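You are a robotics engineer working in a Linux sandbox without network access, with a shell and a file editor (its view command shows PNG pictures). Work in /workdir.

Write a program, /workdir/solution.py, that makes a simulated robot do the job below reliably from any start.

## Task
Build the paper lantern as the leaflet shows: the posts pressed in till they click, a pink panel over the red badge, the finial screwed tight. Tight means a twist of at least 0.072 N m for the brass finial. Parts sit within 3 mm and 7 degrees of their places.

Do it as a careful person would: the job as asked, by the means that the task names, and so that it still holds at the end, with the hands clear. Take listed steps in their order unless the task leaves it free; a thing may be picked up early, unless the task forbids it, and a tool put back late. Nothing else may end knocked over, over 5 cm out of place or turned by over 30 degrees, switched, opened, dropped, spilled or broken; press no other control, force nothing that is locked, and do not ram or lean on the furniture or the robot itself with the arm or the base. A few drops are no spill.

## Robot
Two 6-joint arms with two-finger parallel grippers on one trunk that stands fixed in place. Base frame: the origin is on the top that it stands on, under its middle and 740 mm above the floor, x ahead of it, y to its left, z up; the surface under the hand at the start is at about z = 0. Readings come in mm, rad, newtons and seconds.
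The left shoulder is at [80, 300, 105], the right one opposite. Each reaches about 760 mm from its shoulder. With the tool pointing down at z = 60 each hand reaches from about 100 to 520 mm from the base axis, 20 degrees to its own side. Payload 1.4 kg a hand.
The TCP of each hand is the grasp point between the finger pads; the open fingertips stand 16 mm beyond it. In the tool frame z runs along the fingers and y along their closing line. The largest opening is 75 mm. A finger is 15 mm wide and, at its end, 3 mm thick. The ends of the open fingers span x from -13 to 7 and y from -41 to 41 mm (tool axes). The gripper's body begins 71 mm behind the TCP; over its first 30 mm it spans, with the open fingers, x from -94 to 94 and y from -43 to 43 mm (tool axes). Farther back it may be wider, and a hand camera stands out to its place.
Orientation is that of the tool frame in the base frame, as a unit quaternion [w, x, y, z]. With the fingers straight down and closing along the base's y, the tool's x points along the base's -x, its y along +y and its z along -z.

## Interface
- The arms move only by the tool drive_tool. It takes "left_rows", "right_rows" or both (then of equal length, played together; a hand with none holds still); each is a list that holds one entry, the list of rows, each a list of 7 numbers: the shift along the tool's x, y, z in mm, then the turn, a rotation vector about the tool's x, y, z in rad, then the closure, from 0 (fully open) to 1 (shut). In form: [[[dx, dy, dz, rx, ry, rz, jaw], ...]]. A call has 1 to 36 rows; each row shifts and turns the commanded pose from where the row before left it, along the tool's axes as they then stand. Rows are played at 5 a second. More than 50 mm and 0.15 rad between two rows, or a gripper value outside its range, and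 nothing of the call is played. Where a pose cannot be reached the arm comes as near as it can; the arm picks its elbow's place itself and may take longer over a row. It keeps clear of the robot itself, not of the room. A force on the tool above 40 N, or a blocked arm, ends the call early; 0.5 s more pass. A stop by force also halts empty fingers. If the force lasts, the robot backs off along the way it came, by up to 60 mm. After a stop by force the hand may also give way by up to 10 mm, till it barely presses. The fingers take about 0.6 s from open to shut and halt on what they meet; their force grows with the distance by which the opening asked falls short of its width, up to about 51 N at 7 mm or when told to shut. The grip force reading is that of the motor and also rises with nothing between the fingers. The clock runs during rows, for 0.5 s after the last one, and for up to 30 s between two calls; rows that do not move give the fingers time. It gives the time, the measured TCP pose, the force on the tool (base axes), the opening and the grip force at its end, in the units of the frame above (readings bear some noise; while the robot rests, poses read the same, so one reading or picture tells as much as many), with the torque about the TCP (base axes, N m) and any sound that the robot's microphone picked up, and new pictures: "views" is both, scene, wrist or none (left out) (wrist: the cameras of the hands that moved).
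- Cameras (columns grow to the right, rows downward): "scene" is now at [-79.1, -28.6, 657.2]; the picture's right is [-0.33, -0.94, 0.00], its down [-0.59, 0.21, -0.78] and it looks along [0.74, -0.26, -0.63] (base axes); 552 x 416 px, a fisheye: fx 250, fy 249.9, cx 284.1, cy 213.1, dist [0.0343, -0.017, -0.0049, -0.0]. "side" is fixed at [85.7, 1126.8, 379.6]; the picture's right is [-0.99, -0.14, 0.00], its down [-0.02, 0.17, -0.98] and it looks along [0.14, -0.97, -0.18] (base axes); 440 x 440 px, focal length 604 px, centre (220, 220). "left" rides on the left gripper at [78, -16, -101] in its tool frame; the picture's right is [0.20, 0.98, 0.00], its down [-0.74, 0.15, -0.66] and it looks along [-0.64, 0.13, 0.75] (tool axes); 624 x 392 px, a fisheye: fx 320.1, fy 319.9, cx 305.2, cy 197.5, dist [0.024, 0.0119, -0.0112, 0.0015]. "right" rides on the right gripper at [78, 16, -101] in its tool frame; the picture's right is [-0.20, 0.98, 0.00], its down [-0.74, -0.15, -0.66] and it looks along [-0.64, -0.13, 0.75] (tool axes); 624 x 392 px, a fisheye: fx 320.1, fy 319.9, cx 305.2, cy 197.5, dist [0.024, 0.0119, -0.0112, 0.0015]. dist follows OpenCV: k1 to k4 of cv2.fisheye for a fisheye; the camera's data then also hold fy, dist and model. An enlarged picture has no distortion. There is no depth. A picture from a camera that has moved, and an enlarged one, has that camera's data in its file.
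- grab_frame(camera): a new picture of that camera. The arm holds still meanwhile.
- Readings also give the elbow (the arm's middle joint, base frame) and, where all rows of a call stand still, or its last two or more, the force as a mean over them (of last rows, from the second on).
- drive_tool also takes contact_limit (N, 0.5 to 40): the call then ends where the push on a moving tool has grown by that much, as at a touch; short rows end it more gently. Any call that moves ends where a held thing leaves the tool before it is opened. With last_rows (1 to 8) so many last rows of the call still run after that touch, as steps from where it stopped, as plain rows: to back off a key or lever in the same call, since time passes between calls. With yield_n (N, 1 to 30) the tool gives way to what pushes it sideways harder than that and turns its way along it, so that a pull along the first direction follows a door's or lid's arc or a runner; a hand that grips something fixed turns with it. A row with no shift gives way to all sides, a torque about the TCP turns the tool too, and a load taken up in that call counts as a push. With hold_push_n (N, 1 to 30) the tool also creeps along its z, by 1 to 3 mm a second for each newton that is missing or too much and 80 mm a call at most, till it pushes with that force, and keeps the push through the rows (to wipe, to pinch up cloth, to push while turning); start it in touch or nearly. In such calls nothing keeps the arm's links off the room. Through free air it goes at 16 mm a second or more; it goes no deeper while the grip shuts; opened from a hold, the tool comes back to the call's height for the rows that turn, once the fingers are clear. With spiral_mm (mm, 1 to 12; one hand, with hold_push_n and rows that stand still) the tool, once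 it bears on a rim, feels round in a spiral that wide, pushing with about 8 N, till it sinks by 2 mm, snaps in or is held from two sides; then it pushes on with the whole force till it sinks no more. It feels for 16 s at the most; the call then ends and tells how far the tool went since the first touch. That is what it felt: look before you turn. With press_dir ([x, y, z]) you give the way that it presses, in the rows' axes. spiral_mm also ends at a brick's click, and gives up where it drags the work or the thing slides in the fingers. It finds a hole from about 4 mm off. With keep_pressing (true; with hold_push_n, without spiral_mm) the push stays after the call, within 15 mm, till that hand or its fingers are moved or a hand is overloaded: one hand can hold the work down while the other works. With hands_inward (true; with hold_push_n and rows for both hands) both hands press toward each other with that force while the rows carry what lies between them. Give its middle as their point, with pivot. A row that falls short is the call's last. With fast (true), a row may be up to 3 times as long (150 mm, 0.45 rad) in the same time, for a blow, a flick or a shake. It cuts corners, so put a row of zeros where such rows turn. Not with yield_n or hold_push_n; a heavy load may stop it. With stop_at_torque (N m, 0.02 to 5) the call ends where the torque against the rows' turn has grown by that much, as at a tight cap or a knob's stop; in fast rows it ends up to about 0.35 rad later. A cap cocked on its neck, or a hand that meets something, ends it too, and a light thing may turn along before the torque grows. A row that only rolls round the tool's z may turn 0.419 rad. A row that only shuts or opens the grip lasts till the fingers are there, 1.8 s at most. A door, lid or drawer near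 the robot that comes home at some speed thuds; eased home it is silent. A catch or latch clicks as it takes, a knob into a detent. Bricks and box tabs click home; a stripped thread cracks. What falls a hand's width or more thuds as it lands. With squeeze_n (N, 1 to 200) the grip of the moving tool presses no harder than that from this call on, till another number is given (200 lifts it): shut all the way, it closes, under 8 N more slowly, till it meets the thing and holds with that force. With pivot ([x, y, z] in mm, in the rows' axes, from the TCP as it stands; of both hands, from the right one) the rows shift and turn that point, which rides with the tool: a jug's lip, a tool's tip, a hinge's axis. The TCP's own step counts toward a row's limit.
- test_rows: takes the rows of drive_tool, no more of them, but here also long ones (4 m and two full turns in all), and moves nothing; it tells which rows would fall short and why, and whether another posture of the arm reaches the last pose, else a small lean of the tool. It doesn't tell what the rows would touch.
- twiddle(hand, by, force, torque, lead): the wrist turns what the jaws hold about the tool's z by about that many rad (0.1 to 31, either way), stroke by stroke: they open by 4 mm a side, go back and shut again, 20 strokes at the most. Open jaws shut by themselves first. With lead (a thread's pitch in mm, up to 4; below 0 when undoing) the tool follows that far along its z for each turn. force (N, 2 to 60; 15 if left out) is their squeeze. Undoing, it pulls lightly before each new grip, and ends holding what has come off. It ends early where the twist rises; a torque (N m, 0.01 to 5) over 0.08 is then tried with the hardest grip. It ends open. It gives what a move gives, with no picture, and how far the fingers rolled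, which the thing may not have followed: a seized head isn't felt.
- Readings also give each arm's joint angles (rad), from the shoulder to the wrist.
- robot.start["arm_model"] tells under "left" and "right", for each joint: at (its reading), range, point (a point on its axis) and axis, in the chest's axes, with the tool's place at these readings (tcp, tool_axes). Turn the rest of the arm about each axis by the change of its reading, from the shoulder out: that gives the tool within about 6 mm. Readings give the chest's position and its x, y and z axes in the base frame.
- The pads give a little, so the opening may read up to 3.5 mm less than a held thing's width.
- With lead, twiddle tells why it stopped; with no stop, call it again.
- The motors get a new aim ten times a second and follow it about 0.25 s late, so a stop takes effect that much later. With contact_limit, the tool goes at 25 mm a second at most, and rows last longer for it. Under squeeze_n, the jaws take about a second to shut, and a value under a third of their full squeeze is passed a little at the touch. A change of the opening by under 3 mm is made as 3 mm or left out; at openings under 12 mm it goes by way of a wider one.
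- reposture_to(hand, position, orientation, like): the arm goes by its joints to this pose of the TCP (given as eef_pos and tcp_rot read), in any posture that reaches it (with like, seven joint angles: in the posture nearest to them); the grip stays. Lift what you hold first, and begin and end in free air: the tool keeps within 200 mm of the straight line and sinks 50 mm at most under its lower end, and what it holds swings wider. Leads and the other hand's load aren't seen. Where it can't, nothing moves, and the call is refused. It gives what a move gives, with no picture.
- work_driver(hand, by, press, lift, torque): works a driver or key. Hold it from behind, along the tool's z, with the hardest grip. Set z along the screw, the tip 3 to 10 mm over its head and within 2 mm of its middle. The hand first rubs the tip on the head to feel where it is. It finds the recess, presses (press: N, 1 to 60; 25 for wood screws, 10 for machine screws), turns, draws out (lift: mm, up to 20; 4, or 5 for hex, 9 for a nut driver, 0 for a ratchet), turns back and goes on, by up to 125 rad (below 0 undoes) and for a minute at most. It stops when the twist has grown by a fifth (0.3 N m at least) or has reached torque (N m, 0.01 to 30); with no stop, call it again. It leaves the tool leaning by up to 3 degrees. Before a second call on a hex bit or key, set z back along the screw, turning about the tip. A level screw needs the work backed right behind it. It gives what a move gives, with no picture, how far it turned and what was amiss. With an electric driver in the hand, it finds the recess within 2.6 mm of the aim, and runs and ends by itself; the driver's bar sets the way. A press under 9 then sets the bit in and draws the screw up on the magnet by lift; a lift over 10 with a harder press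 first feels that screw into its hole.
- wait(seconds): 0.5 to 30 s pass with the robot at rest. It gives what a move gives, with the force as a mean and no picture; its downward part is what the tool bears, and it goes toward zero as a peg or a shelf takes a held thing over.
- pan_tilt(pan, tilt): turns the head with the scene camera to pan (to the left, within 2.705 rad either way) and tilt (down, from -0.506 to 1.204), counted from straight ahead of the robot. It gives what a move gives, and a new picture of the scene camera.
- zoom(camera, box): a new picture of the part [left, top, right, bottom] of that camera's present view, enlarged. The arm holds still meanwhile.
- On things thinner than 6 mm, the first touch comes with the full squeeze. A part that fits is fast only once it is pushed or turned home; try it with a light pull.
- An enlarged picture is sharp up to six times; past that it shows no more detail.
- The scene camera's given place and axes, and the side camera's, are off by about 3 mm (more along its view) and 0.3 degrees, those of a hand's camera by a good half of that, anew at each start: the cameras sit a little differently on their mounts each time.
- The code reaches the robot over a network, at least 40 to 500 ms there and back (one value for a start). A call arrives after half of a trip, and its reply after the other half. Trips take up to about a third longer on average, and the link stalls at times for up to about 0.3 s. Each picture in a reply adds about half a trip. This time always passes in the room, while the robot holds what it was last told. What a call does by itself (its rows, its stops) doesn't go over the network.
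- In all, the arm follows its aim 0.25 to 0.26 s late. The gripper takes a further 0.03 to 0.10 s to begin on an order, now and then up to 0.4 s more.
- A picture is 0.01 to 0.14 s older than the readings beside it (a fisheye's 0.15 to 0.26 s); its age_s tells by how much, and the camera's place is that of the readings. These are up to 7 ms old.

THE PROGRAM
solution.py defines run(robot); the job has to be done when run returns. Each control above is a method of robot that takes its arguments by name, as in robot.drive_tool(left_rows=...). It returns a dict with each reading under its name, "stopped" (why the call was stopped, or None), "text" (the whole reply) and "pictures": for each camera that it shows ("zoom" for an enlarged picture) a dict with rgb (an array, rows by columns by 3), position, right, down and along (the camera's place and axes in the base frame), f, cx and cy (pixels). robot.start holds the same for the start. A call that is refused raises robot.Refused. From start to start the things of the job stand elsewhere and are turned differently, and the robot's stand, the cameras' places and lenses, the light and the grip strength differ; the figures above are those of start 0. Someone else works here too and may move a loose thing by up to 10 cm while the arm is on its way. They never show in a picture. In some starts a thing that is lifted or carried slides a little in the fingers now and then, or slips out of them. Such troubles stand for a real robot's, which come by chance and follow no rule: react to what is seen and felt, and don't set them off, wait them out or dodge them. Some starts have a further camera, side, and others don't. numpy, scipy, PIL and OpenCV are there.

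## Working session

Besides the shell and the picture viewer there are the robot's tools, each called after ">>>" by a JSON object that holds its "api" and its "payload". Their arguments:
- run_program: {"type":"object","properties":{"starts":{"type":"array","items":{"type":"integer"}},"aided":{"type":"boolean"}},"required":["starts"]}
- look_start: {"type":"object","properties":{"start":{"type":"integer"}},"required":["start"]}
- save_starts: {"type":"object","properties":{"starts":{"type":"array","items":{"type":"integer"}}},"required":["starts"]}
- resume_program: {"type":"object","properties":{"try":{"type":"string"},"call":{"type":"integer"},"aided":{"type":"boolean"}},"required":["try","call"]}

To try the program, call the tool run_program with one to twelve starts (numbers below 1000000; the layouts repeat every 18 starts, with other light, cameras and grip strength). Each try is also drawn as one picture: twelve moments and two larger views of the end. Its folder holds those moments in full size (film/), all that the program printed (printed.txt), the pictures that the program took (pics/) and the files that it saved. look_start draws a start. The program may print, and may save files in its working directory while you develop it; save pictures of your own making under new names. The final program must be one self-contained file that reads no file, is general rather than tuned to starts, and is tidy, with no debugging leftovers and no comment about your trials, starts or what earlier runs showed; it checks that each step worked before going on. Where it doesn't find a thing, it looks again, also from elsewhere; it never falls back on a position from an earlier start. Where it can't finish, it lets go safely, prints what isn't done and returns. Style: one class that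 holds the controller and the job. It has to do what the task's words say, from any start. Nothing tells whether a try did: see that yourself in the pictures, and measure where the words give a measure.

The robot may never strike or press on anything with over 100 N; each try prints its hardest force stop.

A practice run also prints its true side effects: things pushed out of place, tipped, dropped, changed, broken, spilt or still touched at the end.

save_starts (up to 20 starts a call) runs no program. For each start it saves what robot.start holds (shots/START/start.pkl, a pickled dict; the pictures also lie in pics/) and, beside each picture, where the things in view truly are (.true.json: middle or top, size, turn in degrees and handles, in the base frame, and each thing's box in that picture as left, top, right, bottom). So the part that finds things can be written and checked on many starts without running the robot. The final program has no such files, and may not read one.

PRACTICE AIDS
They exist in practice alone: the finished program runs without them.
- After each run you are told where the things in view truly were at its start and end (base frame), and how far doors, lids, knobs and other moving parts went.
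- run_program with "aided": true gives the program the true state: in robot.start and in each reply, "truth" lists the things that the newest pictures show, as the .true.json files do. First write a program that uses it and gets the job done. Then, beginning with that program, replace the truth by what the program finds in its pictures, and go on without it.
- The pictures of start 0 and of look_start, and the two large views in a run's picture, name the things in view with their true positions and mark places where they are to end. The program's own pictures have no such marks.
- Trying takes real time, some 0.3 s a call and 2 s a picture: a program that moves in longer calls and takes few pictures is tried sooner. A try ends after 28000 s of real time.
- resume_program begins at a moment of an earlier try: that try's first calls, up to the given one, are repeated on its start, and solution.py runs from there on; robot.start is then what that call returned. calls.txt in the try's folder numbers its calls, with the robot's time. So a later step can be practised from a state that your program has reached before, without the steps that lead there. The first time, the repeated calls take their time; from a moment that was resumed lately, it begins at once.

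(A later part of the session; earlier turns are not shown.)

```bash
cd /workdir && cat src/g_move.py src/h_plan.py src/i_hand.py
```

```text
    # ------------------------------------------------------------ keeping clear

    def obstacles(self, skip=()):
        """The table, the far side with the leaflet and crockery, the side bounds and the parts."""
        blocks = [block(2000, 2000, -500, 0), block(300, 2000, 0, 145, (832, 0)),
                  (pose((512, 0, 0), (0, 29 * DEG, 0)) @ pose((50, 0, 155)), np.array([50, 2000, 155])),
                  block(2000, 100, 0, 1500, (0, self.right_bound - 100)),
                  block(50, 50, 0, 110), (pose((0, 0, 100), (0, -12 * DEG, 0)), np.array([35, 35, 700]))]
        if self.left_bound is not None:
            blocks.append(block(1000, 300, 0, 58, (1180, self.left_bound + 300)))
        if self.unseen():
            blocks.append(block(300, 2000, 0, 66, (400, 0)))
        for name, part in self.parts.items():
            if name not in skip:
                T = self.where(name)
                blocks += [(T @ B, half) for B, half in self.kinds[part.kind].blocks]
        return blocks + self.racks

    def clearance(self, arm, Q, hand, blocks, other_arm=True):
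        """The least free distance of the arm in each posture."""
        middles, radii = body_balls(arm.foot.local, Q, hand)
        gaps = [(distance_to_block(middles[:, 2:], *B) - radii[2:]).min(1) for B in blocks]
        own = length(middles[:, 18:, None] - middles[:, None, :6]) - radii[18:, None] - radii[:6]
        gaps.append(own.min((1, 2)) - 10)
        if other_arm:
            other = self.other(arm)
            theirs, sizes = body_balls(other.foot.local, self.posture(other), HAND_BULK)
            between_arms = length(middles[:, :, None] - theirs[0]) - radii[:, None] - sizes
            gaps.append(between_arms.min((1, 2)) - 25)
        return np.min(gaps, 0)

    def other(self, arm):
        return self.arms['left' if arm.side == 'right' else 'right']

    def hand_with_load(self, arm):
        hand = hand_balls(arm.side, max(arm.width, 75 * (1 - arm.jaw)))
        if arm.load:
            balls = self.kinds[arm.load.kind].balls
            hand = np.r_[hand, np.c_[apply(arm.load.local, balls[:, :3]), balls[:, 3]]]
        return hand

    def room(self, arm, Q):
        return joint_room(Q - arm.offset - arm.sag * weight_torques(np.nan_to_num(Q)))

    def find_way(self, arm, goal):
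        """Postures from here to the goal, joined by free straight moves of the joints."""
        ends = np.array([self.posture(arm), goal])
        hand = self.hand_with_load(arm)
        blocks = self.obstacles([arm.load.name] if arm.load else [])
        tight = self.clearance(arm, ends, hand, blocks)
        places = tool_at(arm.foot.local, ends)[:, :3, 3]

        def free(Q):
            away = length(tool_at(arm.foot.local, Q)[:, None, :3, 3] - places)
            need = np.minimum((np.minimum(.7 * tight, tight - 1) + .15 * away).min(1), 22)
            return self.clearance(arm, Q, hand, blocks) > need

        def distance(a, b):
            return length((a - b) * [450, 400, 300, 200, 170, 100])

        def leg_is_free(a, b):
            return free(np.linspace(a, b, 3 + int(distance(a, b) / 14))).all()

        if leg_is_free(*ends):
            return [goal]
        for spread in (.12, .3, .5):
            share = np.clip(self.random.uniform(-.4, 1.4, (70, 1)), 0, 1)
            lifts = self.random.uniform(0, 1, (70, 1)) * [0, -.4, -.2, 0, 0, 0]
            stops = ends[0] + share * (goal - ends[0]) + lifts + spread * self.random.normal(size=(70, 6))
            stops = np.clip(stops, JOINT_LOW + .06 + arm.offset, JOINT_HIGH - .06 + arm.offset)
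            stops = np.r_[ends, stops[free(stops)]]
            cost = distance(stops[:, None], stops) + 60
            cost[0, 1] = cost[1, 0] = np.inf
            proven = set()
            for _ in range(120):
                before, way = dijkstra(cost, indices=1, return_predecessors=True)[1], [0]
                if before[0] < 0:
                    break
                while way[-1] != 1:
                    way.append(before[way[-1]])
                for leg in zip(way, way[1:]):
                    if leg not in proven and not leg_is_free(*stops[list(leg)]):
                        cost[leg] = cost[leg[::-1]] = np.inf
                        break
                    proven.add(leg)
                else:
                    return list(stops[way[1:]])
        raise Setback(f'no free way for the {arm.side} arm')

    # ------------------------------------------------------------ moving

    def play(self, arm, aims, rest=1, **options):
        """Plays commanded poses, one a row, and then rests for some rows."""
        aims = [arm.aim, *aims]
        aims += aims[-1:] * rest
        for i in range(0, len(aims) - 1, 36):
            batch = aims[i:i + 37]
            rows = [[*map(float, gap(a, b)), float(arm.jaw)] for a, b in zip(batch, batch[1:])]
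            reply = self.take(self.robot.drive_tool(**{arm.side + '_rows': [rows]}, **options))
            arm.aim = batch[-1]
            if reply['stopped']:
                arm.aim, arm.way = tool_at(ARM_FOOT[arm.side], arm.q), np.zeros(6)
            if arm.load and (arm.width < arm.hold.width / 2 or 'left the tool' in reply['text']):
                name = arm.load.name
                self.lose(arm.load)
                raise Setback(f'the {name} has slipped from the fingers')
            if reply['stopped']:
                raise Setback(f'the {arm.side} arm was {reply["stopped"]}')
        return reply

    def follow(self, arm, Q, rest=1, push=0., **options):
        """Moves through true postures, one a row, leading each joint by its friction and play."""
        commands, last = [], self.posture(arm)
        for q in Q:
            arm.way = np.where(abs(q - last) > 4e-4, np.sign(q - last), arm.way)
            commands.append(q + (JOINT_LAG + JOINT_PLAY) * arm.way)
            last = q
        commands = np.array(commands) - self.misreading(arm, np.asarray(Q)) + arm.trim + push
        commands = np.clip(commands, JOINT_LOW, JOINT_HIGH)
        aims = []
        for T in tool_at(ARM_FOOT[arm.side], commands):
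            last = aims[-1] if aims else arm.aim
            step = gap(last, T)
            count = int(max(length(step[:3]) / 46, length(step[3:]) / .14)) + 1
            aims += [between(last, T, k / count) for k in range(1, count)] + [T]
        reply = self.play(arm, aims, rest, **options)
        arm.missed = Q[-1] - self.posture(arm)
        return reply

    def travel(self, arm, goal):
        """Goes to a true posture by a free way."""
        last, stops = self.posture(arm), self.find_way(arm, goal)
        for stop in stops:
            poses = tool_at(arm.foot.local, np.linspace(last, stop, 11))
            steps = np.array([gap(a, b) for a, b in zip(poses, poses[1:])])
            rows = 3 + int(12 * max(length(steps[:, :3]).max() / 40, length(steps[:, 3:]).max() / .125))
            share = np.linspace(0, 1, rows + 1)[1:, None]
            share -= np.sin(2 * np.pi * share) / (2 * np.pi) * .25
            arm.trim = arm.trim * .6
            self.follow(arm, last + share * (stop - last), rest=int(stop is stops[-1]))
            last = stop

    def line_to(self, arm, T, step):
        """The true postures along the straight way to a tool pose, a step apart."""
        here = self.where(arm.side)
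        away = gap(here, T)
        count = 1 + int(max(length(away[:3]), 120 * length(away[3:])) / step)
        Q = joints_for(arm.foot.local, np.array([between(here, T, (k + 1) / count)
                                                 for k in range(count)]))
        if self.room(arm, Q).min() < -.01:
            raise Setback(f'the {arm.side} arm cannot reach')
        return Q

    def reach(self, arm, T):
        return self.line_to(arm, T, 1e4)[0]

    def glide(self, arm, T, step=8, **options):
        return self.follow(arm, self.line_to(arm, T, step), **options)

    def settle(self, arm, goal, within, point=(0, 0, 0), tries=5):
        """Works the joints' friction off till this point of the tool is where the goal has it."""
        T = tool_at(arm.foot.local, goal)
        for _ in range(tries):
            here = self.where(arm.side)
            off = length((apply(here, point) - apply(T, point)) * [1, 1, .4])
            if off < within and length(gap(here, T)[3:]) < .012 * within:
                return
            arm.trim = np.clip(arm.trim + .5 * arm.missed, -.04, .04)
            self.follow(arm, [goal])

    def set_jaws(self, arm, opening, **options):
        arm.jaw = 1 - opening / 75
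        return self.play(arm, [], rest=2, **options)

    def way_back(self, arm, T, distance):
        """The postures from a tool pose back along the fingers, as far as the arm reaches."""
        backs = np.array([raised(-back) for back in np.linspace(0, distance, 8)])
        Q = joints_for(arm.foot.local, T @ backs)
        return Q[:max(1, (np.minimum.accumulate(self.room(arm, Q)) > -.01).sum())]

    def draw_back(self, arm, wider=0):
        """Opens the hand that stands round a part and draws it back as far as it can."""
        hold, arm.hold = arm.hold, None
        self.set_jaws(arm, hold.opening + wider)
        way = self.way_back(arm, self.where(arm.side), hold.back)[1:]
        if len(way):
            self.follow(arm, way)
    # ------------------------------------------------------------ choosing grips

    def grips(self, kind, tilts=None):
        """Ways to hold an upright part: the tool's pose in its frame, where to let go, a cost."""
        hold, corners = HOLDS[kind], np.concatenate(self.kinds[kind].shape.solids)
        best, least, most = tilts or hold.tilts
        grips = []
        for rank, (height, x, z, let_go) in enumerate(hold.spots):
            for tilt in range(least, most + 1, 4):
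                G = raised(height) @ tool_turn(0, tilt * DEG) @ pose((-x, 0, -z))
                if apply(inv(G), corners)[:, 2].min() > -63:
                    cost = (best - tilt) * .3 if tilt < best else tilt - best
                    grips += [(turn @ G, let_go, cost + 7 * rank) for turn in turns(hold.sides)]
        return grips

    def eased(self, arm, T, foot, most):
        """Postures for tool poses, leant outward round a part's foot as little as the wrist needs.

        Also returns by how much they lean.
        """
        outward = spin(2, np.arctan2(*(foot - arm.foot.local[:3, 3])[1::-1]))
        outward[:3, 3] = foot
        leans = np.linspace(0, most, 1 + int(np.ceil(most / (.75 * DEG))))
        Q = joints_for(arm.foot.local, outward @ spin(1, -leans) @ inv(outward) @ T[..., None, :, :])
        best = (np.minimum(self.room(arm, Q), .045) - .02 * leans).argmax(-1)
        return np.take_along_axis(Q, best[..., None, None], -2)[..., 0, :], leans[best]

    def strain(self, arm, Q):
        """A cost for postures near a joint limit or far out, where the arm is softest."""
        room = self.room(arm, Q)
        Q = np.nan_to_num(Q)
        strain = (150 * np.maximum(.12 - room, 0) + 25 * np.maximum(1.3 - Q[..., 2], 0) ** 2
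                  + 10 * np.maximum(Q[..., 1], 0) ** 2 + 5 * Q[..., 4] ** 2 + Q[..., 5] ** 2)
        return np.where(room > .03, strain, np.inf)

    def plan(self, part, seat, sides=ARM_FOOT, tilts=None):
        """The best arm, grip and turn of the seat for putting a part on this seat (a world pose)."""
        hold, seat_turns = HOLDS[part.kind], turns(self.kinds[part.kind].ways)
        G, let_go, cost = (np.array(v) for v in zip(*self.grips(part.kind, tilts)))
        T, back = self.where(part.name), raised(-hold.back)
        picks = np.stack([T @ G @ back, T @ G, raised(hold.lift) @ T @ G], 1)
        seats = seat @ seat_turns @ G[:, None]
        loose = seats.copy()
        loose[..., 2, 3] += let_go[:, None]
        heights = [hold.entry + HOVER] + [height for height, _ in hold.leeway[1:-1]]
        options = []
        for side in sides:
            arm = self.arms[side]
            Qa = joints_for(arm.foot.local, picks)
            down, leans = zip(*(self.eased(arm, raised(h) @ seats, seat[:3, 3] + h * UP,
                                           np.interp(h, *zip(*hold.leeway)) * DEG) for h in heights))
            Qb = np.stack([*down, joints_for(arm.foot.local, loose),
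                           joints_for(arm.foot.local, loose @ back)], 2)
            strain = self.strain(arm, Qb).max(2) + leans[0] / DEG
            strain[strain > np.sort(strain, 1)[:, 1:2]] = np.inf
            total = (cost + self.strain(arm, Qa).max(1))[:, None] + 1.5 * strain
            options += [(total[g, k], side, g, k, Qa[g], Qb[g, k])
                        for g, k in zip(*np.nonzero(np.isfinite(total)))]
        blocks = self.obstacles([part.name])
        best = None
        for total, side, g, k, Qa, Qb in sorted(options, key=lambda option: option[0])[:200]:
            if best and total > best.cost:
                break
            arm = self.arms[side]
            free = self.clearance(arm, np.r_[Qa, Qb], hand_balls(side, hold.opening), blocks, False).min()
            total += 3 * max(hold.free + 6 - free, 0)
            if free > hold.free and not (best and best.cost < total):
                best = Record(cost=total, arm=arm, grip=G[g], turn=seat_turns[k], let_go=let_go[g])
        return best
    # ------------------------------------------------------------ places for the arms

    def viewpoints(self, arm, point, near, far, margin):
        """Free postures from which the hand's camera sees the point over its fingers."""
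        Q = self.random.uniform([-.7, -.6, .8, .5, -.7, -1.6], [.7, 1.1, 2.4, 1.45, .7, 1.6], (15000, 6))
        Q[:, 0] += np.arctan2(*(point - arm.foot.local[:3, 3])[1::-1])
        C = tool_at(arm.foot.local, Q) @ arm.mount
        seen = np.einsum('nij,ni->nj', C[:, :3, :3], point - C[:, :3, 3])
        Q = Q[(length(seen) > near) & (length(seen) < far) & (unit(seen) @ unit(np.array([0, -.25, 1])) > .97)
              & (C[:, 2, 3] - point[2] > .65 * length(seen)) & (self.room(arm, Q) > .05)]
        if len(Q):
            Q = Q[self.clearance(arm, Q, self.hand_with_load(arm), self.obstacles()) > margin]
        return Q

    def park(self, arm, points, worth=1., berth=0):
        """Puts an arm where it hides the least of these points from the head, and keeps off them."""
        outward = 1 if arm.side == 'left' else -1
        Q = np.array([self.posture(arm)] + [
            (outward * swing, *rest, 0, 0) for swing in np.arange(-1.35, 2.1, .15)
            for rest in ((-.6, 1.9, 1.2), (-.2, 1.6, 1.3), (.15, 1.2, 1.3), (.55, .8, 1.2))])
        free = self.clearance(arm, Q, self.hand_with_load(arm), self.obstacles())
        middles, radii = body_balls(arm.foot.local, Q, HAND_BULK)
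        eye, worth = self.head[:3, 3], worth * np.ones(len(points))
        cost = np.array([behind_balls(points - eye, balls - eye, radii + 15) @ worth
                         for balls in middles]) / worth.sum() * 100
        cost += 1e3 * (free < min(free[0], 12)) + 5 * np.maximum(25 - free, 0)
        cost[1:] += 3 + 1.5 * length(Q[1:] - Q[0])
        if berth:
            nearest = (length(middles[:, 2:, None] - points) - radii[2:, None]).min((1, 2))
            cost += .5 * np.maximum(berth - nearest, 0)
        if cost.argmin():
            self.travel(arm, Q[cost.argmin()])

    def make_way(self, arm, *names):
        """Parks the other arm clear of this one's work between the named parts."""
        places = np.array([self.middle(name) for name in names])
        path = np.linspace(places[0], places[-1], 5)
        self.park(self.other(arm), np.concatenate([path + (60 * a, 60 * b, z) for a, b in CORNERS
                                                   for z in (0, 150)]), berth=200)

    def look(self, camera, names, radius=0):
        """Takes a picture and measures the named parts in it; tells for each if it is there."""
        picture = self.snap(camera, self.middle(names[0]), radius)
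        return [self.measure(picture, name) for name in names]

    def calibrate(self, arm, views=4):
        """Learns an arm's errors by looking at the base from several postures."""
        seen = []
        arm.jaw = 0
        for _ in range(2 * views):
            Q = self.viewpoints(arm, self.middle('base'), 190, 330, 25 if seen else 45)
            if not len(Q):
                continue
            merit = -length(Q - self.posture(arm))
            if seen:
                merit = .3 * merit + length((Q[:, None] - seen) * [2, 1.5, 1.5, 1.5, 1.5, .8]).min(1)
            self.travel(arm, Q[merit.argmax()])
            picture = self.snap(arm.side)
            if self.measure(picture, 'base', least=.62, tries=12):
                seen.append(self.posture(arm))
                self.read_badge(picture)
                for part in self.parts.values():
                    if part.kind in ('post', 'frame', 'roof', 'light') and part.parent != 'base':
                        self.measure(picture, part.name, least=.7, tries=1)
            if len(seen) == views:
                arm.calibrated = True
                return
        raise Setback(f'the {arm.side} camera does not find the base')
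```

```bash
cd /workdir && cat src/j_place.py src/k_find.py
```

```text
    # ------------------------------------------------------------ picking and placing

    def sight_loose(self, arm, part):
        """Measures a part before it is taken; if it is not there, it counts as lost."""
        self.doubt(part, [1, 1, .3, .005, .005, .01], pose(part.local[:3, 3]))
        if not (self.look(arm.side, [part.name])[0] or self.look('scene', [part.name], 110)[0]):
            self.lose(part)
            raise Setback(f'the {part.name} is not where it was')

    def pick(self, part, arm, grip):
        hold = HOLDS[part.kind]
        back = raised(-hold.back)
        arm.jaw = 1 - hold.opening / 75
        self.travel(arm, self.reach(arm, self.where(part.name) @ grip @ back))
        self.sight_loose(arm, part)
        self.settle(arm, self.reach(arm, self.where(part.name) @ grip @ back), 4)
        arm.hold = hold
        self.glide(arm, self.where(part.name) @ grip)
        if self.look(arm.side, [part.name])[0] is False:
            self.sight_loose(arm, part)
        self.settle(arm, self.reach(arm, self.where(part.name) @ grip), 1.3)
        off = gap(grip, inv(self.where(part.name)) @ self.where(arm.side))
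        self.set_jaws(arm, 0, squeeze_n=hold.squeeze)
        if abs(arm.width - hold.width) > min(4, hold.width / 2):
            self.lose(part)
            raise Setback(f'the {part.name} is not in the fingers')
        arm.load, part.buried, part.origin, self.heard = part, -20, self.where(arm.side), ''
        self.attach(part, arm.side, inv(grip @ nudge(off * [1, 0, 1, 0, 1, 0])),
                    [1.2, .3, 1.2, .008, .04, .008], np.eye(4))
        self.glide(arm, raised(hold.lift) @ self.where(arm.side), step=5)

    def seat_of(self, part):
        return self.where('base') @ part.seat

    def off_seat(self, part):
        return gap(self.seat_of(part), self.where(part.name))

    def height(self, part):
        return self.off_seat(part)[2]

    def over_seat(self, arm, height, cant=0, shift=0):
        """The true posture that has the held part at this height over its seat.

        With a cant, that is the height of its lower corner, which is shifted outward.
        """
        part, side = arm.load, np.sign(cant)
        corner = pose((side * self.kinds[part.kind].shape.half[0], 0, 0))
        lead = self.seat_of(part) @ pose((*arm.aside + (side * shift, 0), height)) @ corner
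        q = self.eased(arm, lead @ spin(1, cant) @ inv(part.local @ corner), lead[:3, 3], 16 * DEG)[0]
        if self.room(arm, q) < -.01:
            raise Setback(f'the {arm.side} arm cannot reach')
        return q

    def lower(self, arm, height, step=3):
        """Moves the held part up or down over its seat."""
        here = self.height(arm.load)
        heights = np.linspace(here, height, 2 + int(abs(height - here) / step))[1:]
        self.follow(arm, [self.over_seat(arm, h) for h in heights])

    def sight_lantern(self, pictures):
        """Measures the lantern, which any touch may have shifted, and the frame on it."""
        base, frame = self.parts['base'], self.parts['frame']
        self.doubt(base, [.3, .3, 0, 0, 0, .004], base.local)
        seen = self.measure_movable(pictures, base, [5, 5, 0, 0, 0, .06], base.local)
        if False in seen and not any(seen):
            self.lose(base)
            raise Setback('the base is not where it was')
        if frame.parent == 'base':
            for picture in pictures:
                self.measure(picture, frame.name, tries=2)

    def sight_load(self, arm):
        """Measures the lantern and the held part with two cameras."""
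        part = arm.load
        point = (self.middle(part.name) + self.seat_of(part)[:3, 3]) / 2
        pictures = self.snap('scene', point, 125), self.snap(arm.side)
        self.sight_lantern(pictures)
        return self.sight_held(pictures, arm)

    def sight_held(self, pictures, arm):
        """Measures the held part, which may have slid in the fingers."""
        self.doubt(arm.load, [.7, .05, .7, .001, .015, .001])
        twirl = .08 if arm.hold.sides > 4 else .005
        return any(self.measure_movable(pictures, arm.load, [6, .3, 8, .005, .08, twirl], np.eye(4)))

    def show_face(self, arm, q):
        """Measures the held panel near this posture, but turned so that the head sees its face."""
        Q = q + self.random.normal(size=(400, 6)) * [.1, .12, .12, .15, .35, .5]
        Q = Q[self.room(arm, Q) > .03]
        Q = np.r_[[q], Q[self.clearance(arm, Q, self.hand_with_load(arm), self.obstacles([arm.load.name])) > 12]]
        middles, radii = body_balls(arm.foot.local, Q, hand_balls(arm.side, arm.width))
        eye, P = self.head[:3, 3], tool_at(arm.foot.local, Q) @ arm.load.local
        faces = apply(P, [(x, 0, z) for x in (-36, 0, 36) for z in (0, 20, 40, 60)]) - eye
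        shown = [(~behind_balls(face, balls - eye, radii + 4)).mean() for face, balls in zip(faces, middles)]
        merit = np.minimum(shown * abs((unit(faces.mean(1)) * P[:, :3, 1]).sum(1)), .45) - .1 * length(Q - q)
        if merit[0] < min(.35, merit.max()):
            self.travel(arm, Q[merit.argmax()])
            self.sight_load(arm)

    def bear_down(self, arm, force, rest=2):
        """Bears down on the held part where it belongs."""
        q = self.over_seat(arm, 0)
        twists = joint_twists(arm.foot.local, q)
        foot = self.seat_of(arm.load)[:3, 3]
        torques = -force * 1e-3 * (twists[:3] + np.cross(twists[3:].T, foot).T)[2]
        self.follow(arm, [q], rest, push=torques / JOINT_STIFFNESS)

    def line_up(self, arm, height, within, *canted):
        """Comes down to this height over the seat till the part is in line.

        So the joints already run the way they will when it enters.
        """
        Q = [self.over_seat(arm, height + h, *canted) for h in (7, 7, 4.5, 2, 0)]
        goal = (tool_at(arm.foot.local, Q[-1]) @ arm.load.local)[:3, 3]
        for _ in range(5):
            self.follow(arm, Q)
            if length((self.where(arm.load.name)[:3, 3] - goal) * [1, 1, .3]) < within:
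                return
            arm.trim = np.clip(arm.trim + .6 * arm.missed, -.04, .04)

    def drop_in(self, arm, aside):
        """Lowers the held part straight into its opening. Tells if it went in."""
        hold = arm.hold
        self.travel(arm, self.over_seat(arm, hold.entry + HOVER + 3))
        self.sight_load(arm)
        arm.aside = aside
        self.line_up(arm, hold.entry + 4, hold.within * .8)
        for deeper in (0, 7):
            self.lower(arm, max(hold.entry - 11, 0) - deeper)
            if 'snap' in self.heard or self.height(arm.load) < hold.entry - 3:
                return True
        return False

    def slot_in(self, arm, aside):
        """Puts one corner of the held panel into its groove, bears it against the groove's floor
        and rights the panel as it sinks. Tells if it went in.
        """
        part, top = arm.load, arm.hold.entry
        canted = self.seat_of(part) @ raised(top + HOVER) @ spin(1, np.array([-CANT, CANT]))
        cant = (-CANT, CANT)[self.room(arm, joints_for(arm.foot.local, canted @ inv(part.local))).argmax()]
        self.show_face(arm, self.over_seat(arm, top + HOVER + 5, cant))
        self.travel(arm, self.over_seat(arm, top + HOVER + 5, cant))
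        self.sight_load(arm)
        arm.aside = aside
        self.line_up(arm, top + 4, arm.hold.within, cant, -2)
        way = [(-1, 1, -2), (2, 1, -2), (4.5, 1, -2), (5, 1, -2), (5.5, 1, 1), (6, 1, 3.5), (6, 1, 3.5),
               (8, .7, 3.5), (11, .45, 3), (14, .25, 2)]
        self.follow(arm, [self.over_seat(arm, top - depth, cant * share, shift) for depth, share, shift in way])
        return self.height(part) + 37 * abs(self.off_seat(part)[4]) < top - 3.5

    def enter(self, arm):
        """Brings the held part into its opening, feeling a little to the sides if it is stopped."""
        part, hold = arm.load, arm.hold
        if length(self.off_seat(part)[:2]) > 30 and hold.entry < 20:
            self.travel(arm, self.over_seat(arm, hold.entry + 35))
            self.sight_held([self.snap(arm.side)], arm)
        for aside in hold.within * np.array(FEELING):
            arm.aside = np.zeros(2)
            if length(self.off_seat(part)[:2]) < 30 and self.height(part) < hold.entry + HOVER:
                self.lower(arm, hold.entry + HOVER + 4, step=5)
            if (self.slot_in if part.kind == 'panel' else self.drop_in)(arm, aside):
                return
        raise Setback(f'the {part.name} does not go in', weight=3)

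    def sink(self, arm, height):
        """Lowers the held part in its opening. Where it catches, it is eased and moved aside."""
        part, hold = arm.load, arm.hold
        for aside in hold.within * np.array(FEELING[1:]):
            self.lower(arm, height, step=4)
            caught = self.height(part)
            if caught < height + 7.5 or 'snap' in self.heard:
                return
            arm.aside = np.zeros(2)
            self.lower(arm, caught + 12)
            self.sight_load(arm)
            arm.aside = aside
            self.line_up(arm, caught + 3, hold.within)
        raise Setback(f'the {part.name} sticks', weight=3)

    def press_in(self, arm):
        """Bears down on the held post, harder and harder, till it clicks."""
        for force in (8, 13, 18, 24, 30, 36, 42):
            if 'snap' not in self.heard:
                self.bear_down(arm, force)
        self.bear_down(arm, 0)
        if 'snap' not in self.heard:
            raise Setback(f'the {arm.load.name} does not click')

    def sits_well(self, part, pictures):
        """Whether a part sits in its place, or None if it should show there and does not."""
        self.sight_lantern(pictures)
        seen = self.measure_movable(pictures, part, [2, 2, 6, .05, .05, .05], part.seat)
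        if False in seen and not any(seen):
            return None
        off = gap(part.seat, part.local)
        return length([*off[:2], max(off[2], 0)]) < 2.8 and length(off[3:]) < 6 * DEG

    def check_seat(self, arm, part):
        """Looks at a part that has been let go; in doubt, again with the arm out of the way."""
        place = self.middle(part.name)
        if self.sits_well(part, (self.snap('scene', place, 125), self.snap(arm.side))):
            return
        self.attach(part, 'base', part.seat, SEATED)
        self.make_way(self.other(arm), 'base')
        well = self.sits_well(part, [self.snap('scene', place, 125)])
        if well is None:
            self.lose(part)
            raise Setback(f'the {part.name} is not in its place')
        if not well:
            self.attach(part, None, self.where(part.name), [1, 1, 1, .01, .01, .02])
            raise Setback(f'the {part.name} sits badly')

    def place(self, arm):
        """Puts the held part on its seat, lets go and checks how it sits."""
        part, hold = arm.load, arm.hold
        if 'snap' not in self.heard:
            self.enter(arm)
        for height in [h for h in (82, 52, 26) if part.let_go + 9 < h < self.height(part)] + [part.let_go]:
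            self.sink(arm, height)
        if part.kind == 'post':
            self.press_in(arm)
        elif hold.press:
            self.bear_down(arm, hold.press)
            self.bear_down(arm, 0)
        arm.load = None
        self.attach(part, 'base', part.seat, SEATED)
        self.draw_back(arm)
        if part.kind != 'post':
            self.check_seat(arm, part)

    def put_back(self, arm):
        """Sets the held part down where it was taken."""
        part, hold = arm.load, arm.hold
        arm.aside = np.zeros(2)
        if part.seat is not None and length(self.off_seat(part)[:2]) < 30:
            self.lower(arm, hold.entry + HOVER + 4, step=5)
        over = self.reach(arm, raised(hold.lift) @ part.origin)
        self.travel(arm, over)
        self.settle(arm, over, 1)
        self.glide(arm, part.origin, step=4)
        self.lose(part)
        self.draw_back(arm)
    # ------------------------------------------------------------ finding the parts

    def patches(self, picture, kind):
        """The places on the table where a patch of a part's colour and size shows, with a merit."""
        step, look, hides = 3, LOOKS[kind], self.hider(picture['node'], kind)
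        grid = np.stack(np.meshgrid(np.arange(0, 600., step), np.arange(-800, 750., step),
                                    look.height), -1)[:, :, 0]
        points = apply(inv(self.where(picture['node'])), grid)
        mask = tinted(picture, project(picture, points), look.tints) & (points[..., 2] > 0)
        mask[mask] = ~hides(points[mask])
        near = cv2.GaussianBlur(mask.astype(np.float32), (0, 0), look.radius * .5 / step)
        r = int(2 * look.radius / step)
        padded = np.pad(near, r, 'edge')
        around = np.sort([np.roll(padded, np.int64(spot[:2]), (0, 1))[r:-r, r:-r]
                          for spot in ring(r, 0, sides=8)], 0)
        merit = near - around[:7].mean(0)
        x, y = grid[..., 0], grid[..., 1]
        peaks = (merit == cv2.dilate(merit, np.ones((15, 15)))) & (merit > .1)
        peaks &= (x < 535) & (y > -765) & ((x > 100) | (abs(abs(y) - 300) > 120))
        if self.left_bound is not None:
            peaks &= y < self.left_bound
        return zip(merit[peaks], grid[peaks] * [1, 1, 0])

    def fit_loose(self, picture, kind, place):
        """The best fit of a loose part near this place; its merit counts edges and colour."""
        look, shape = LOOKS[kind], self.shape_of(kind)
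        before = heading(self.where(kind)) if kind == 'base' and kind in self.lost else 0
        C, hides = self.where(picture['node']), self.hider(picture['node'], kind)
        view, trials = suited(picture, kind), []
        slopes = self.relation(picture['node'], None)[1]
        for stance in look.stances:
            T = inv(C) @ pose(place, (0, 0, before)) @ stance
            axes, sway = adjoint(inv(stance) @ pose(stance[:3, 3])), adjoint(inv(C @ T)) @ slopes
            reach = picture['f'] * (6 + .7 * look.radius) / length(T[:3, 3])
            T, merit = slide_onto_edges(view, shape, T, axes[:, :2] @ axes[:, :2].T, hides, reach)
            trials.append((merit, T, axes @ np.diag(look.doubt ** 2) @ axes.T + sway @ self.covariance @ sway.T))
        trials.sort(key=lambda trial: -trial[0])
        fits = [fit_outline(view, shape, T, spread, hides, 1) for _, T, spread in trials[:5]]
        fits = [fit for fit in fits if fit and fit.shown > 50]
        for fit in fits:
            rim, outward = fit.line.pixels[fit.line.rim], fit.line.normal[fit.line.rim]
            inside, outside = (tinted(picture, rim + way * outward, look.tints) for way in (-4, 4))
            colour = (inside.sum() - outside.sum()) / max(len(rim), 1)
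            fit.merit += .15 if shape.half[2] > 60 else .4 * min(colour, .6)
            if kind == 'finial':
                fit.merit += .22 * hole_shows(picture, fit.T)
            whole = outline(view, shape, fit.T, lambda points: np.zeros(len(points), bool))
            fit.share = fit.line.size.sum() / whole.size.sum()
            fit.T = C @ fit.T
        return max(fits, key=lambda fit: fit.merit, default=None)

    def confirm(self, picture, kind, place):
        """Fits a loose part near this place, closely; if it is there, it joins the estimate."""
        fit = self.fit_loose(picture, kind, place)
        shape, faint = self.shape_of(kind), self.kinds[kind].faint
        if not fit or fit.merit < .7 - faint:
            return False
        middle = self.hints[kind] = apply(fit.T, shape.middle)
        if picture['node'] == 'scene':
            picture = self.snap('scene', middle, 1.15 * length(shape.half) + 35)
            fit = self.fit_loose(picture, kind, place if kind == 'kit' else middle * [1, 1, 0])
        if not fit or fit.merit < .84 - faint or fit.share < .5:
            return False
        T, look = fit.T, LOOKS[kind]
        self.add_part(kind, kind, T, np.maximum([8, 8, 4, .02, .02, .08], look.doubt))
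        if kind in ('base', 'kit'):
            self.rests_on(kind, 0)
        if not self.measure(picture, kind) or (kind == 'kit' and not self.unpack_kit(picture)):
            self.parts.pop(kind, None)
            return False
        if kind == 'base':
            self.badge_seen &= any(part.kind == 'post' and part.parent == 'base'
                                   for part in self.parts.values())
            self.read_badge(picture)
        if kind == 'roof':
            if lean(T) < .03 and (self.spare is None or T[2, 3] > BOARD / 2):
                self.rests_on(kind, BOARD)
            if self.spare is None:
                self.spare = self.where(kind)[:3, 3]
            self.right_bound = min(self.right_bound, T[1, 3] - 290)
        if kind == 'finial' and lean(T) < .2 and self.spare is not None and length(T[:3, 3] - self.spare) < 40:
            self.rests_on(kind, self.spare[2])
        self.right_bound = min(self.right_bound, T[1, 3] - 120)
        return True

    def unpack_kit(self, picture):
        """Takes the posts and panels of their board as parts, if the panels' colours show."""
        kit, C = self.where('kit'), self.where(picture['node'])
        sorts = []
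        for x in RACK_PLACES:
            rim = apply(inv(C) @ kit, [(x + 2, 112 + y, z) for y in (-32, 32) for z in range(92, 114, 3)])
            pink, green = (tinted(picture, project(picture, rim), [tint]).sum() for tint in (PINK, GREEN))
            sorts.append('pink panel' if pink > green else 'green panel' if green > pink else None)
        left_over = [sort for sort in ('pink panel', 'green panel') if sorts.count(sort) < 2]
        if sorts.count(None) == len(left_over) == 1:
            sorts[sorts.index(None)] = left_over[0]
        if not sorts.count('pink panel') == sorts.count('green panel') == 2:
            return False
        del self.parts['kit']
        self.left_bound = kit[1, 3] + 200
        self.racks = [(kit @ T, half) for T, half in
                      [block(150, 120, 0, 8, (0, 72)), block(142, 14, 0, 24)]
                      + [block(11, 34, 0, 27, (x, 112)) for x in RACK_PLACES]]
        for k, (x, sort) in enumerate(zip(RACK_PLACES, sorts), 1):
            post = self.add_part(f'post {k}', 'post', pose((x, 0, 12)), [.7, .7, .5, .01, .01, .02], 'kit')
            post.buried, post.home = 26, post.local
            panel = self.add_part(f'{sort} {k}', 'panel', pose((x, 112, 8), (0, 0, -np.pi / 2)),
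                                  [.8, 1.5, .5, .01, .04, .02], 'kit')
            panel.buried, panel.home, panel.sort = 29, panel.local, sort
        return True

    def read_badge(self, picture):
        """Turns the base's frame so that its badge is on the -y side, once the badge shows."""
        if self.badge_seen:
            return
        base = self.parts['base']
        spots = [(x, -56.5, z) for x in range(-15, 16, 5) for z in (12, 15, 18)]
        for turn in turns(4):
            T = inv(self.where(picture['node'])) @ base.local @ turn
            facing = inv(T)[1, 3] < -80
            if facing and tinted(picture, project(picture, apply(T, spots)), [RED]).mean() > .4:
                A = adjoint(inv(turn))
                base.local, self.badge_seen = base.local @ turn, True
                self.covariance[base.states] = A @ self.covariance[base.states]
                self.covariance[:, base.states] = self.covariance[:, base.states] @ A.T
                for part in self.parts.values():
                    if part.parent == 'base':
                        part.local, part.seat = inv(turn) @ part.local, inv(turn) @ part.seat
                return

    def seek_badge(self):
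        """Looks round the base for its badge, with either hand's camera."""
        arm = self.arms[self.random.choice(list(self.arms))]
        self.make_way(arm, 'base')
        self.calibrate(arm)
        if not self.badge_seen:
            raise Setback('cannot find the badge', weight=2)

    def search_pictures(self, pictures, kinds):
        """Looks for the kinds in the pictures. Returns the missing ones."""
        missing = []
        for kind in kinds:
            found = sorted(((merit, k, place) for k, picture in enumerate(pictures)
                            for merit, place in self.patches(self.recall(picture), kind)),
                           key=lambda patch: -patch[0])
            found = [(k, place) for _, k, place in found[:6]]
            if kind == 'base' and kind in self.lost:
                spots = self.lost[kind] * [1, 1, 0] + ([(0, 0, 0)] + ring(65, 0, sides=6))
                found = [(k, spot) for spot in spots for k in range(len(pictures))] + found
            if not any(self.confirm(self.recall(pictures[k]), kind, place) for k, place in found):
                missing.append(kind)
        return missing

    def find(self, kinds, near=None):
        """Looks for loose parts over the table, round after round with the arms elsewhere."""
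        table = np.array([(x, y, 20.) for x in range(70, 520, 30) for y in range(-720, 620, 30)])
        worth = np.ones(len(table)) if near is None else .01 + (length(table - near) < 150)
        for round_ in range(6):
            self.hints = {}
            if self.left_bound is not None:
                worth *= table[:, 1] < self.left_bound
            for arm in self.arms.values():
                self.park(arm, table, worth)
            shown = ~self.hider('scene', None)(apply(inv(self.where('scene')), table))
            pictures, least = [], .1 * worth[shown].sum()
            for y in (-500, -180, 150, 450):
                tile = shown & (abs(table[:, 1] - y) < 225)
                if worth[tile & (abs(table[:, 1] - y) < 165)].sum() > least:
                    pictures.append((self.snap('scene', np.array([290., y, 30]), 270), tile))
            for _, tile in pictures:
                worth[tile] *= .1
            kinds = self.search_pictures([picture for picture, _ in pictures], kinds)
            worth /= worth.sum()
            for kind in set(kinds) & set(self.hints):
                around = length(table - self.hints[kind]) < LOOKS[kind].radius + 35
                worth += .5 * around / max(around.sum(), 1)
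            if kinds and round_ > 1 and 'base' in self.parts:
                spot = table[np.argmax(worth * self.random.uniform(.7, 1, len(worth)))]
                worth[length(table - spot) < 120] *= .3
                kinds = self.search_pictures(self.peer_at(spot), kinds)
            if not kinds:
                return
        raise Setback('cannot find the ' + ', the '.join(kinds), weight=3)

    def find_again(self, part, near):
        """Looks for a lost part: one from the board first where it stood, then over the table."""
        if part.kind in LOOKS:
            return self.find([part.kind], near)
        sort = part.sort
        for arm in self.arms.values():
            self.park(arm, apply(self.where('kit') @ part.home, self.kinds[part.kind].balls[:, :3]))
        self.add_part(part.name, part.kind, part.home, [2, 2, 1, .02, .04, .03], 'kit')
        part.sort, part.buried = sort, 28
        if not self.look('scene', [part.name], 110)[0]:
            del self.parts[part.name]
            raise Setback(f'cannot find the {part.name}', weight=4)

    def peer_at(self, point):
        """Pictures of a place from the hand that is nearer to it."""
        arm = self.arms['left' if point[1] > 0 else 'right']
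        if not arm.calibrated:
            self.make_way(arm, 'base')
            self.calibrate(arm)
        Q = self.viewpoints(arm, point, 200, 400, 30)
        if arm.load or not len(Q):
            return []
        arm.jaw = 0
        self.travel(arm, Q[length(Q - self.posture(arm)).argmin()])
        return [self.snap(arm.side)]

    def survey(self):
        """Lifts the hands over whatever may stand on the table, and finds the parts."""
        if not self.racks:
            self.racks = [block(200, 2000, 0, 142, (350, 0))]
            for arm in self.arms.values():
                lifts = np.linspace(0, .3, 5)[1:, None] * [0, 1, 0, 0, 0, 0]
                self.follow(arm, self.posture(arm) - lifts, 0)
        self.find(self.unseen())

    def unseen(self):
        seen = [*self.parts, *self.lost] + ['kit'] * (self.left_bound is not None)
        return [kind for kind in LOOKS if kind not in seen]
```

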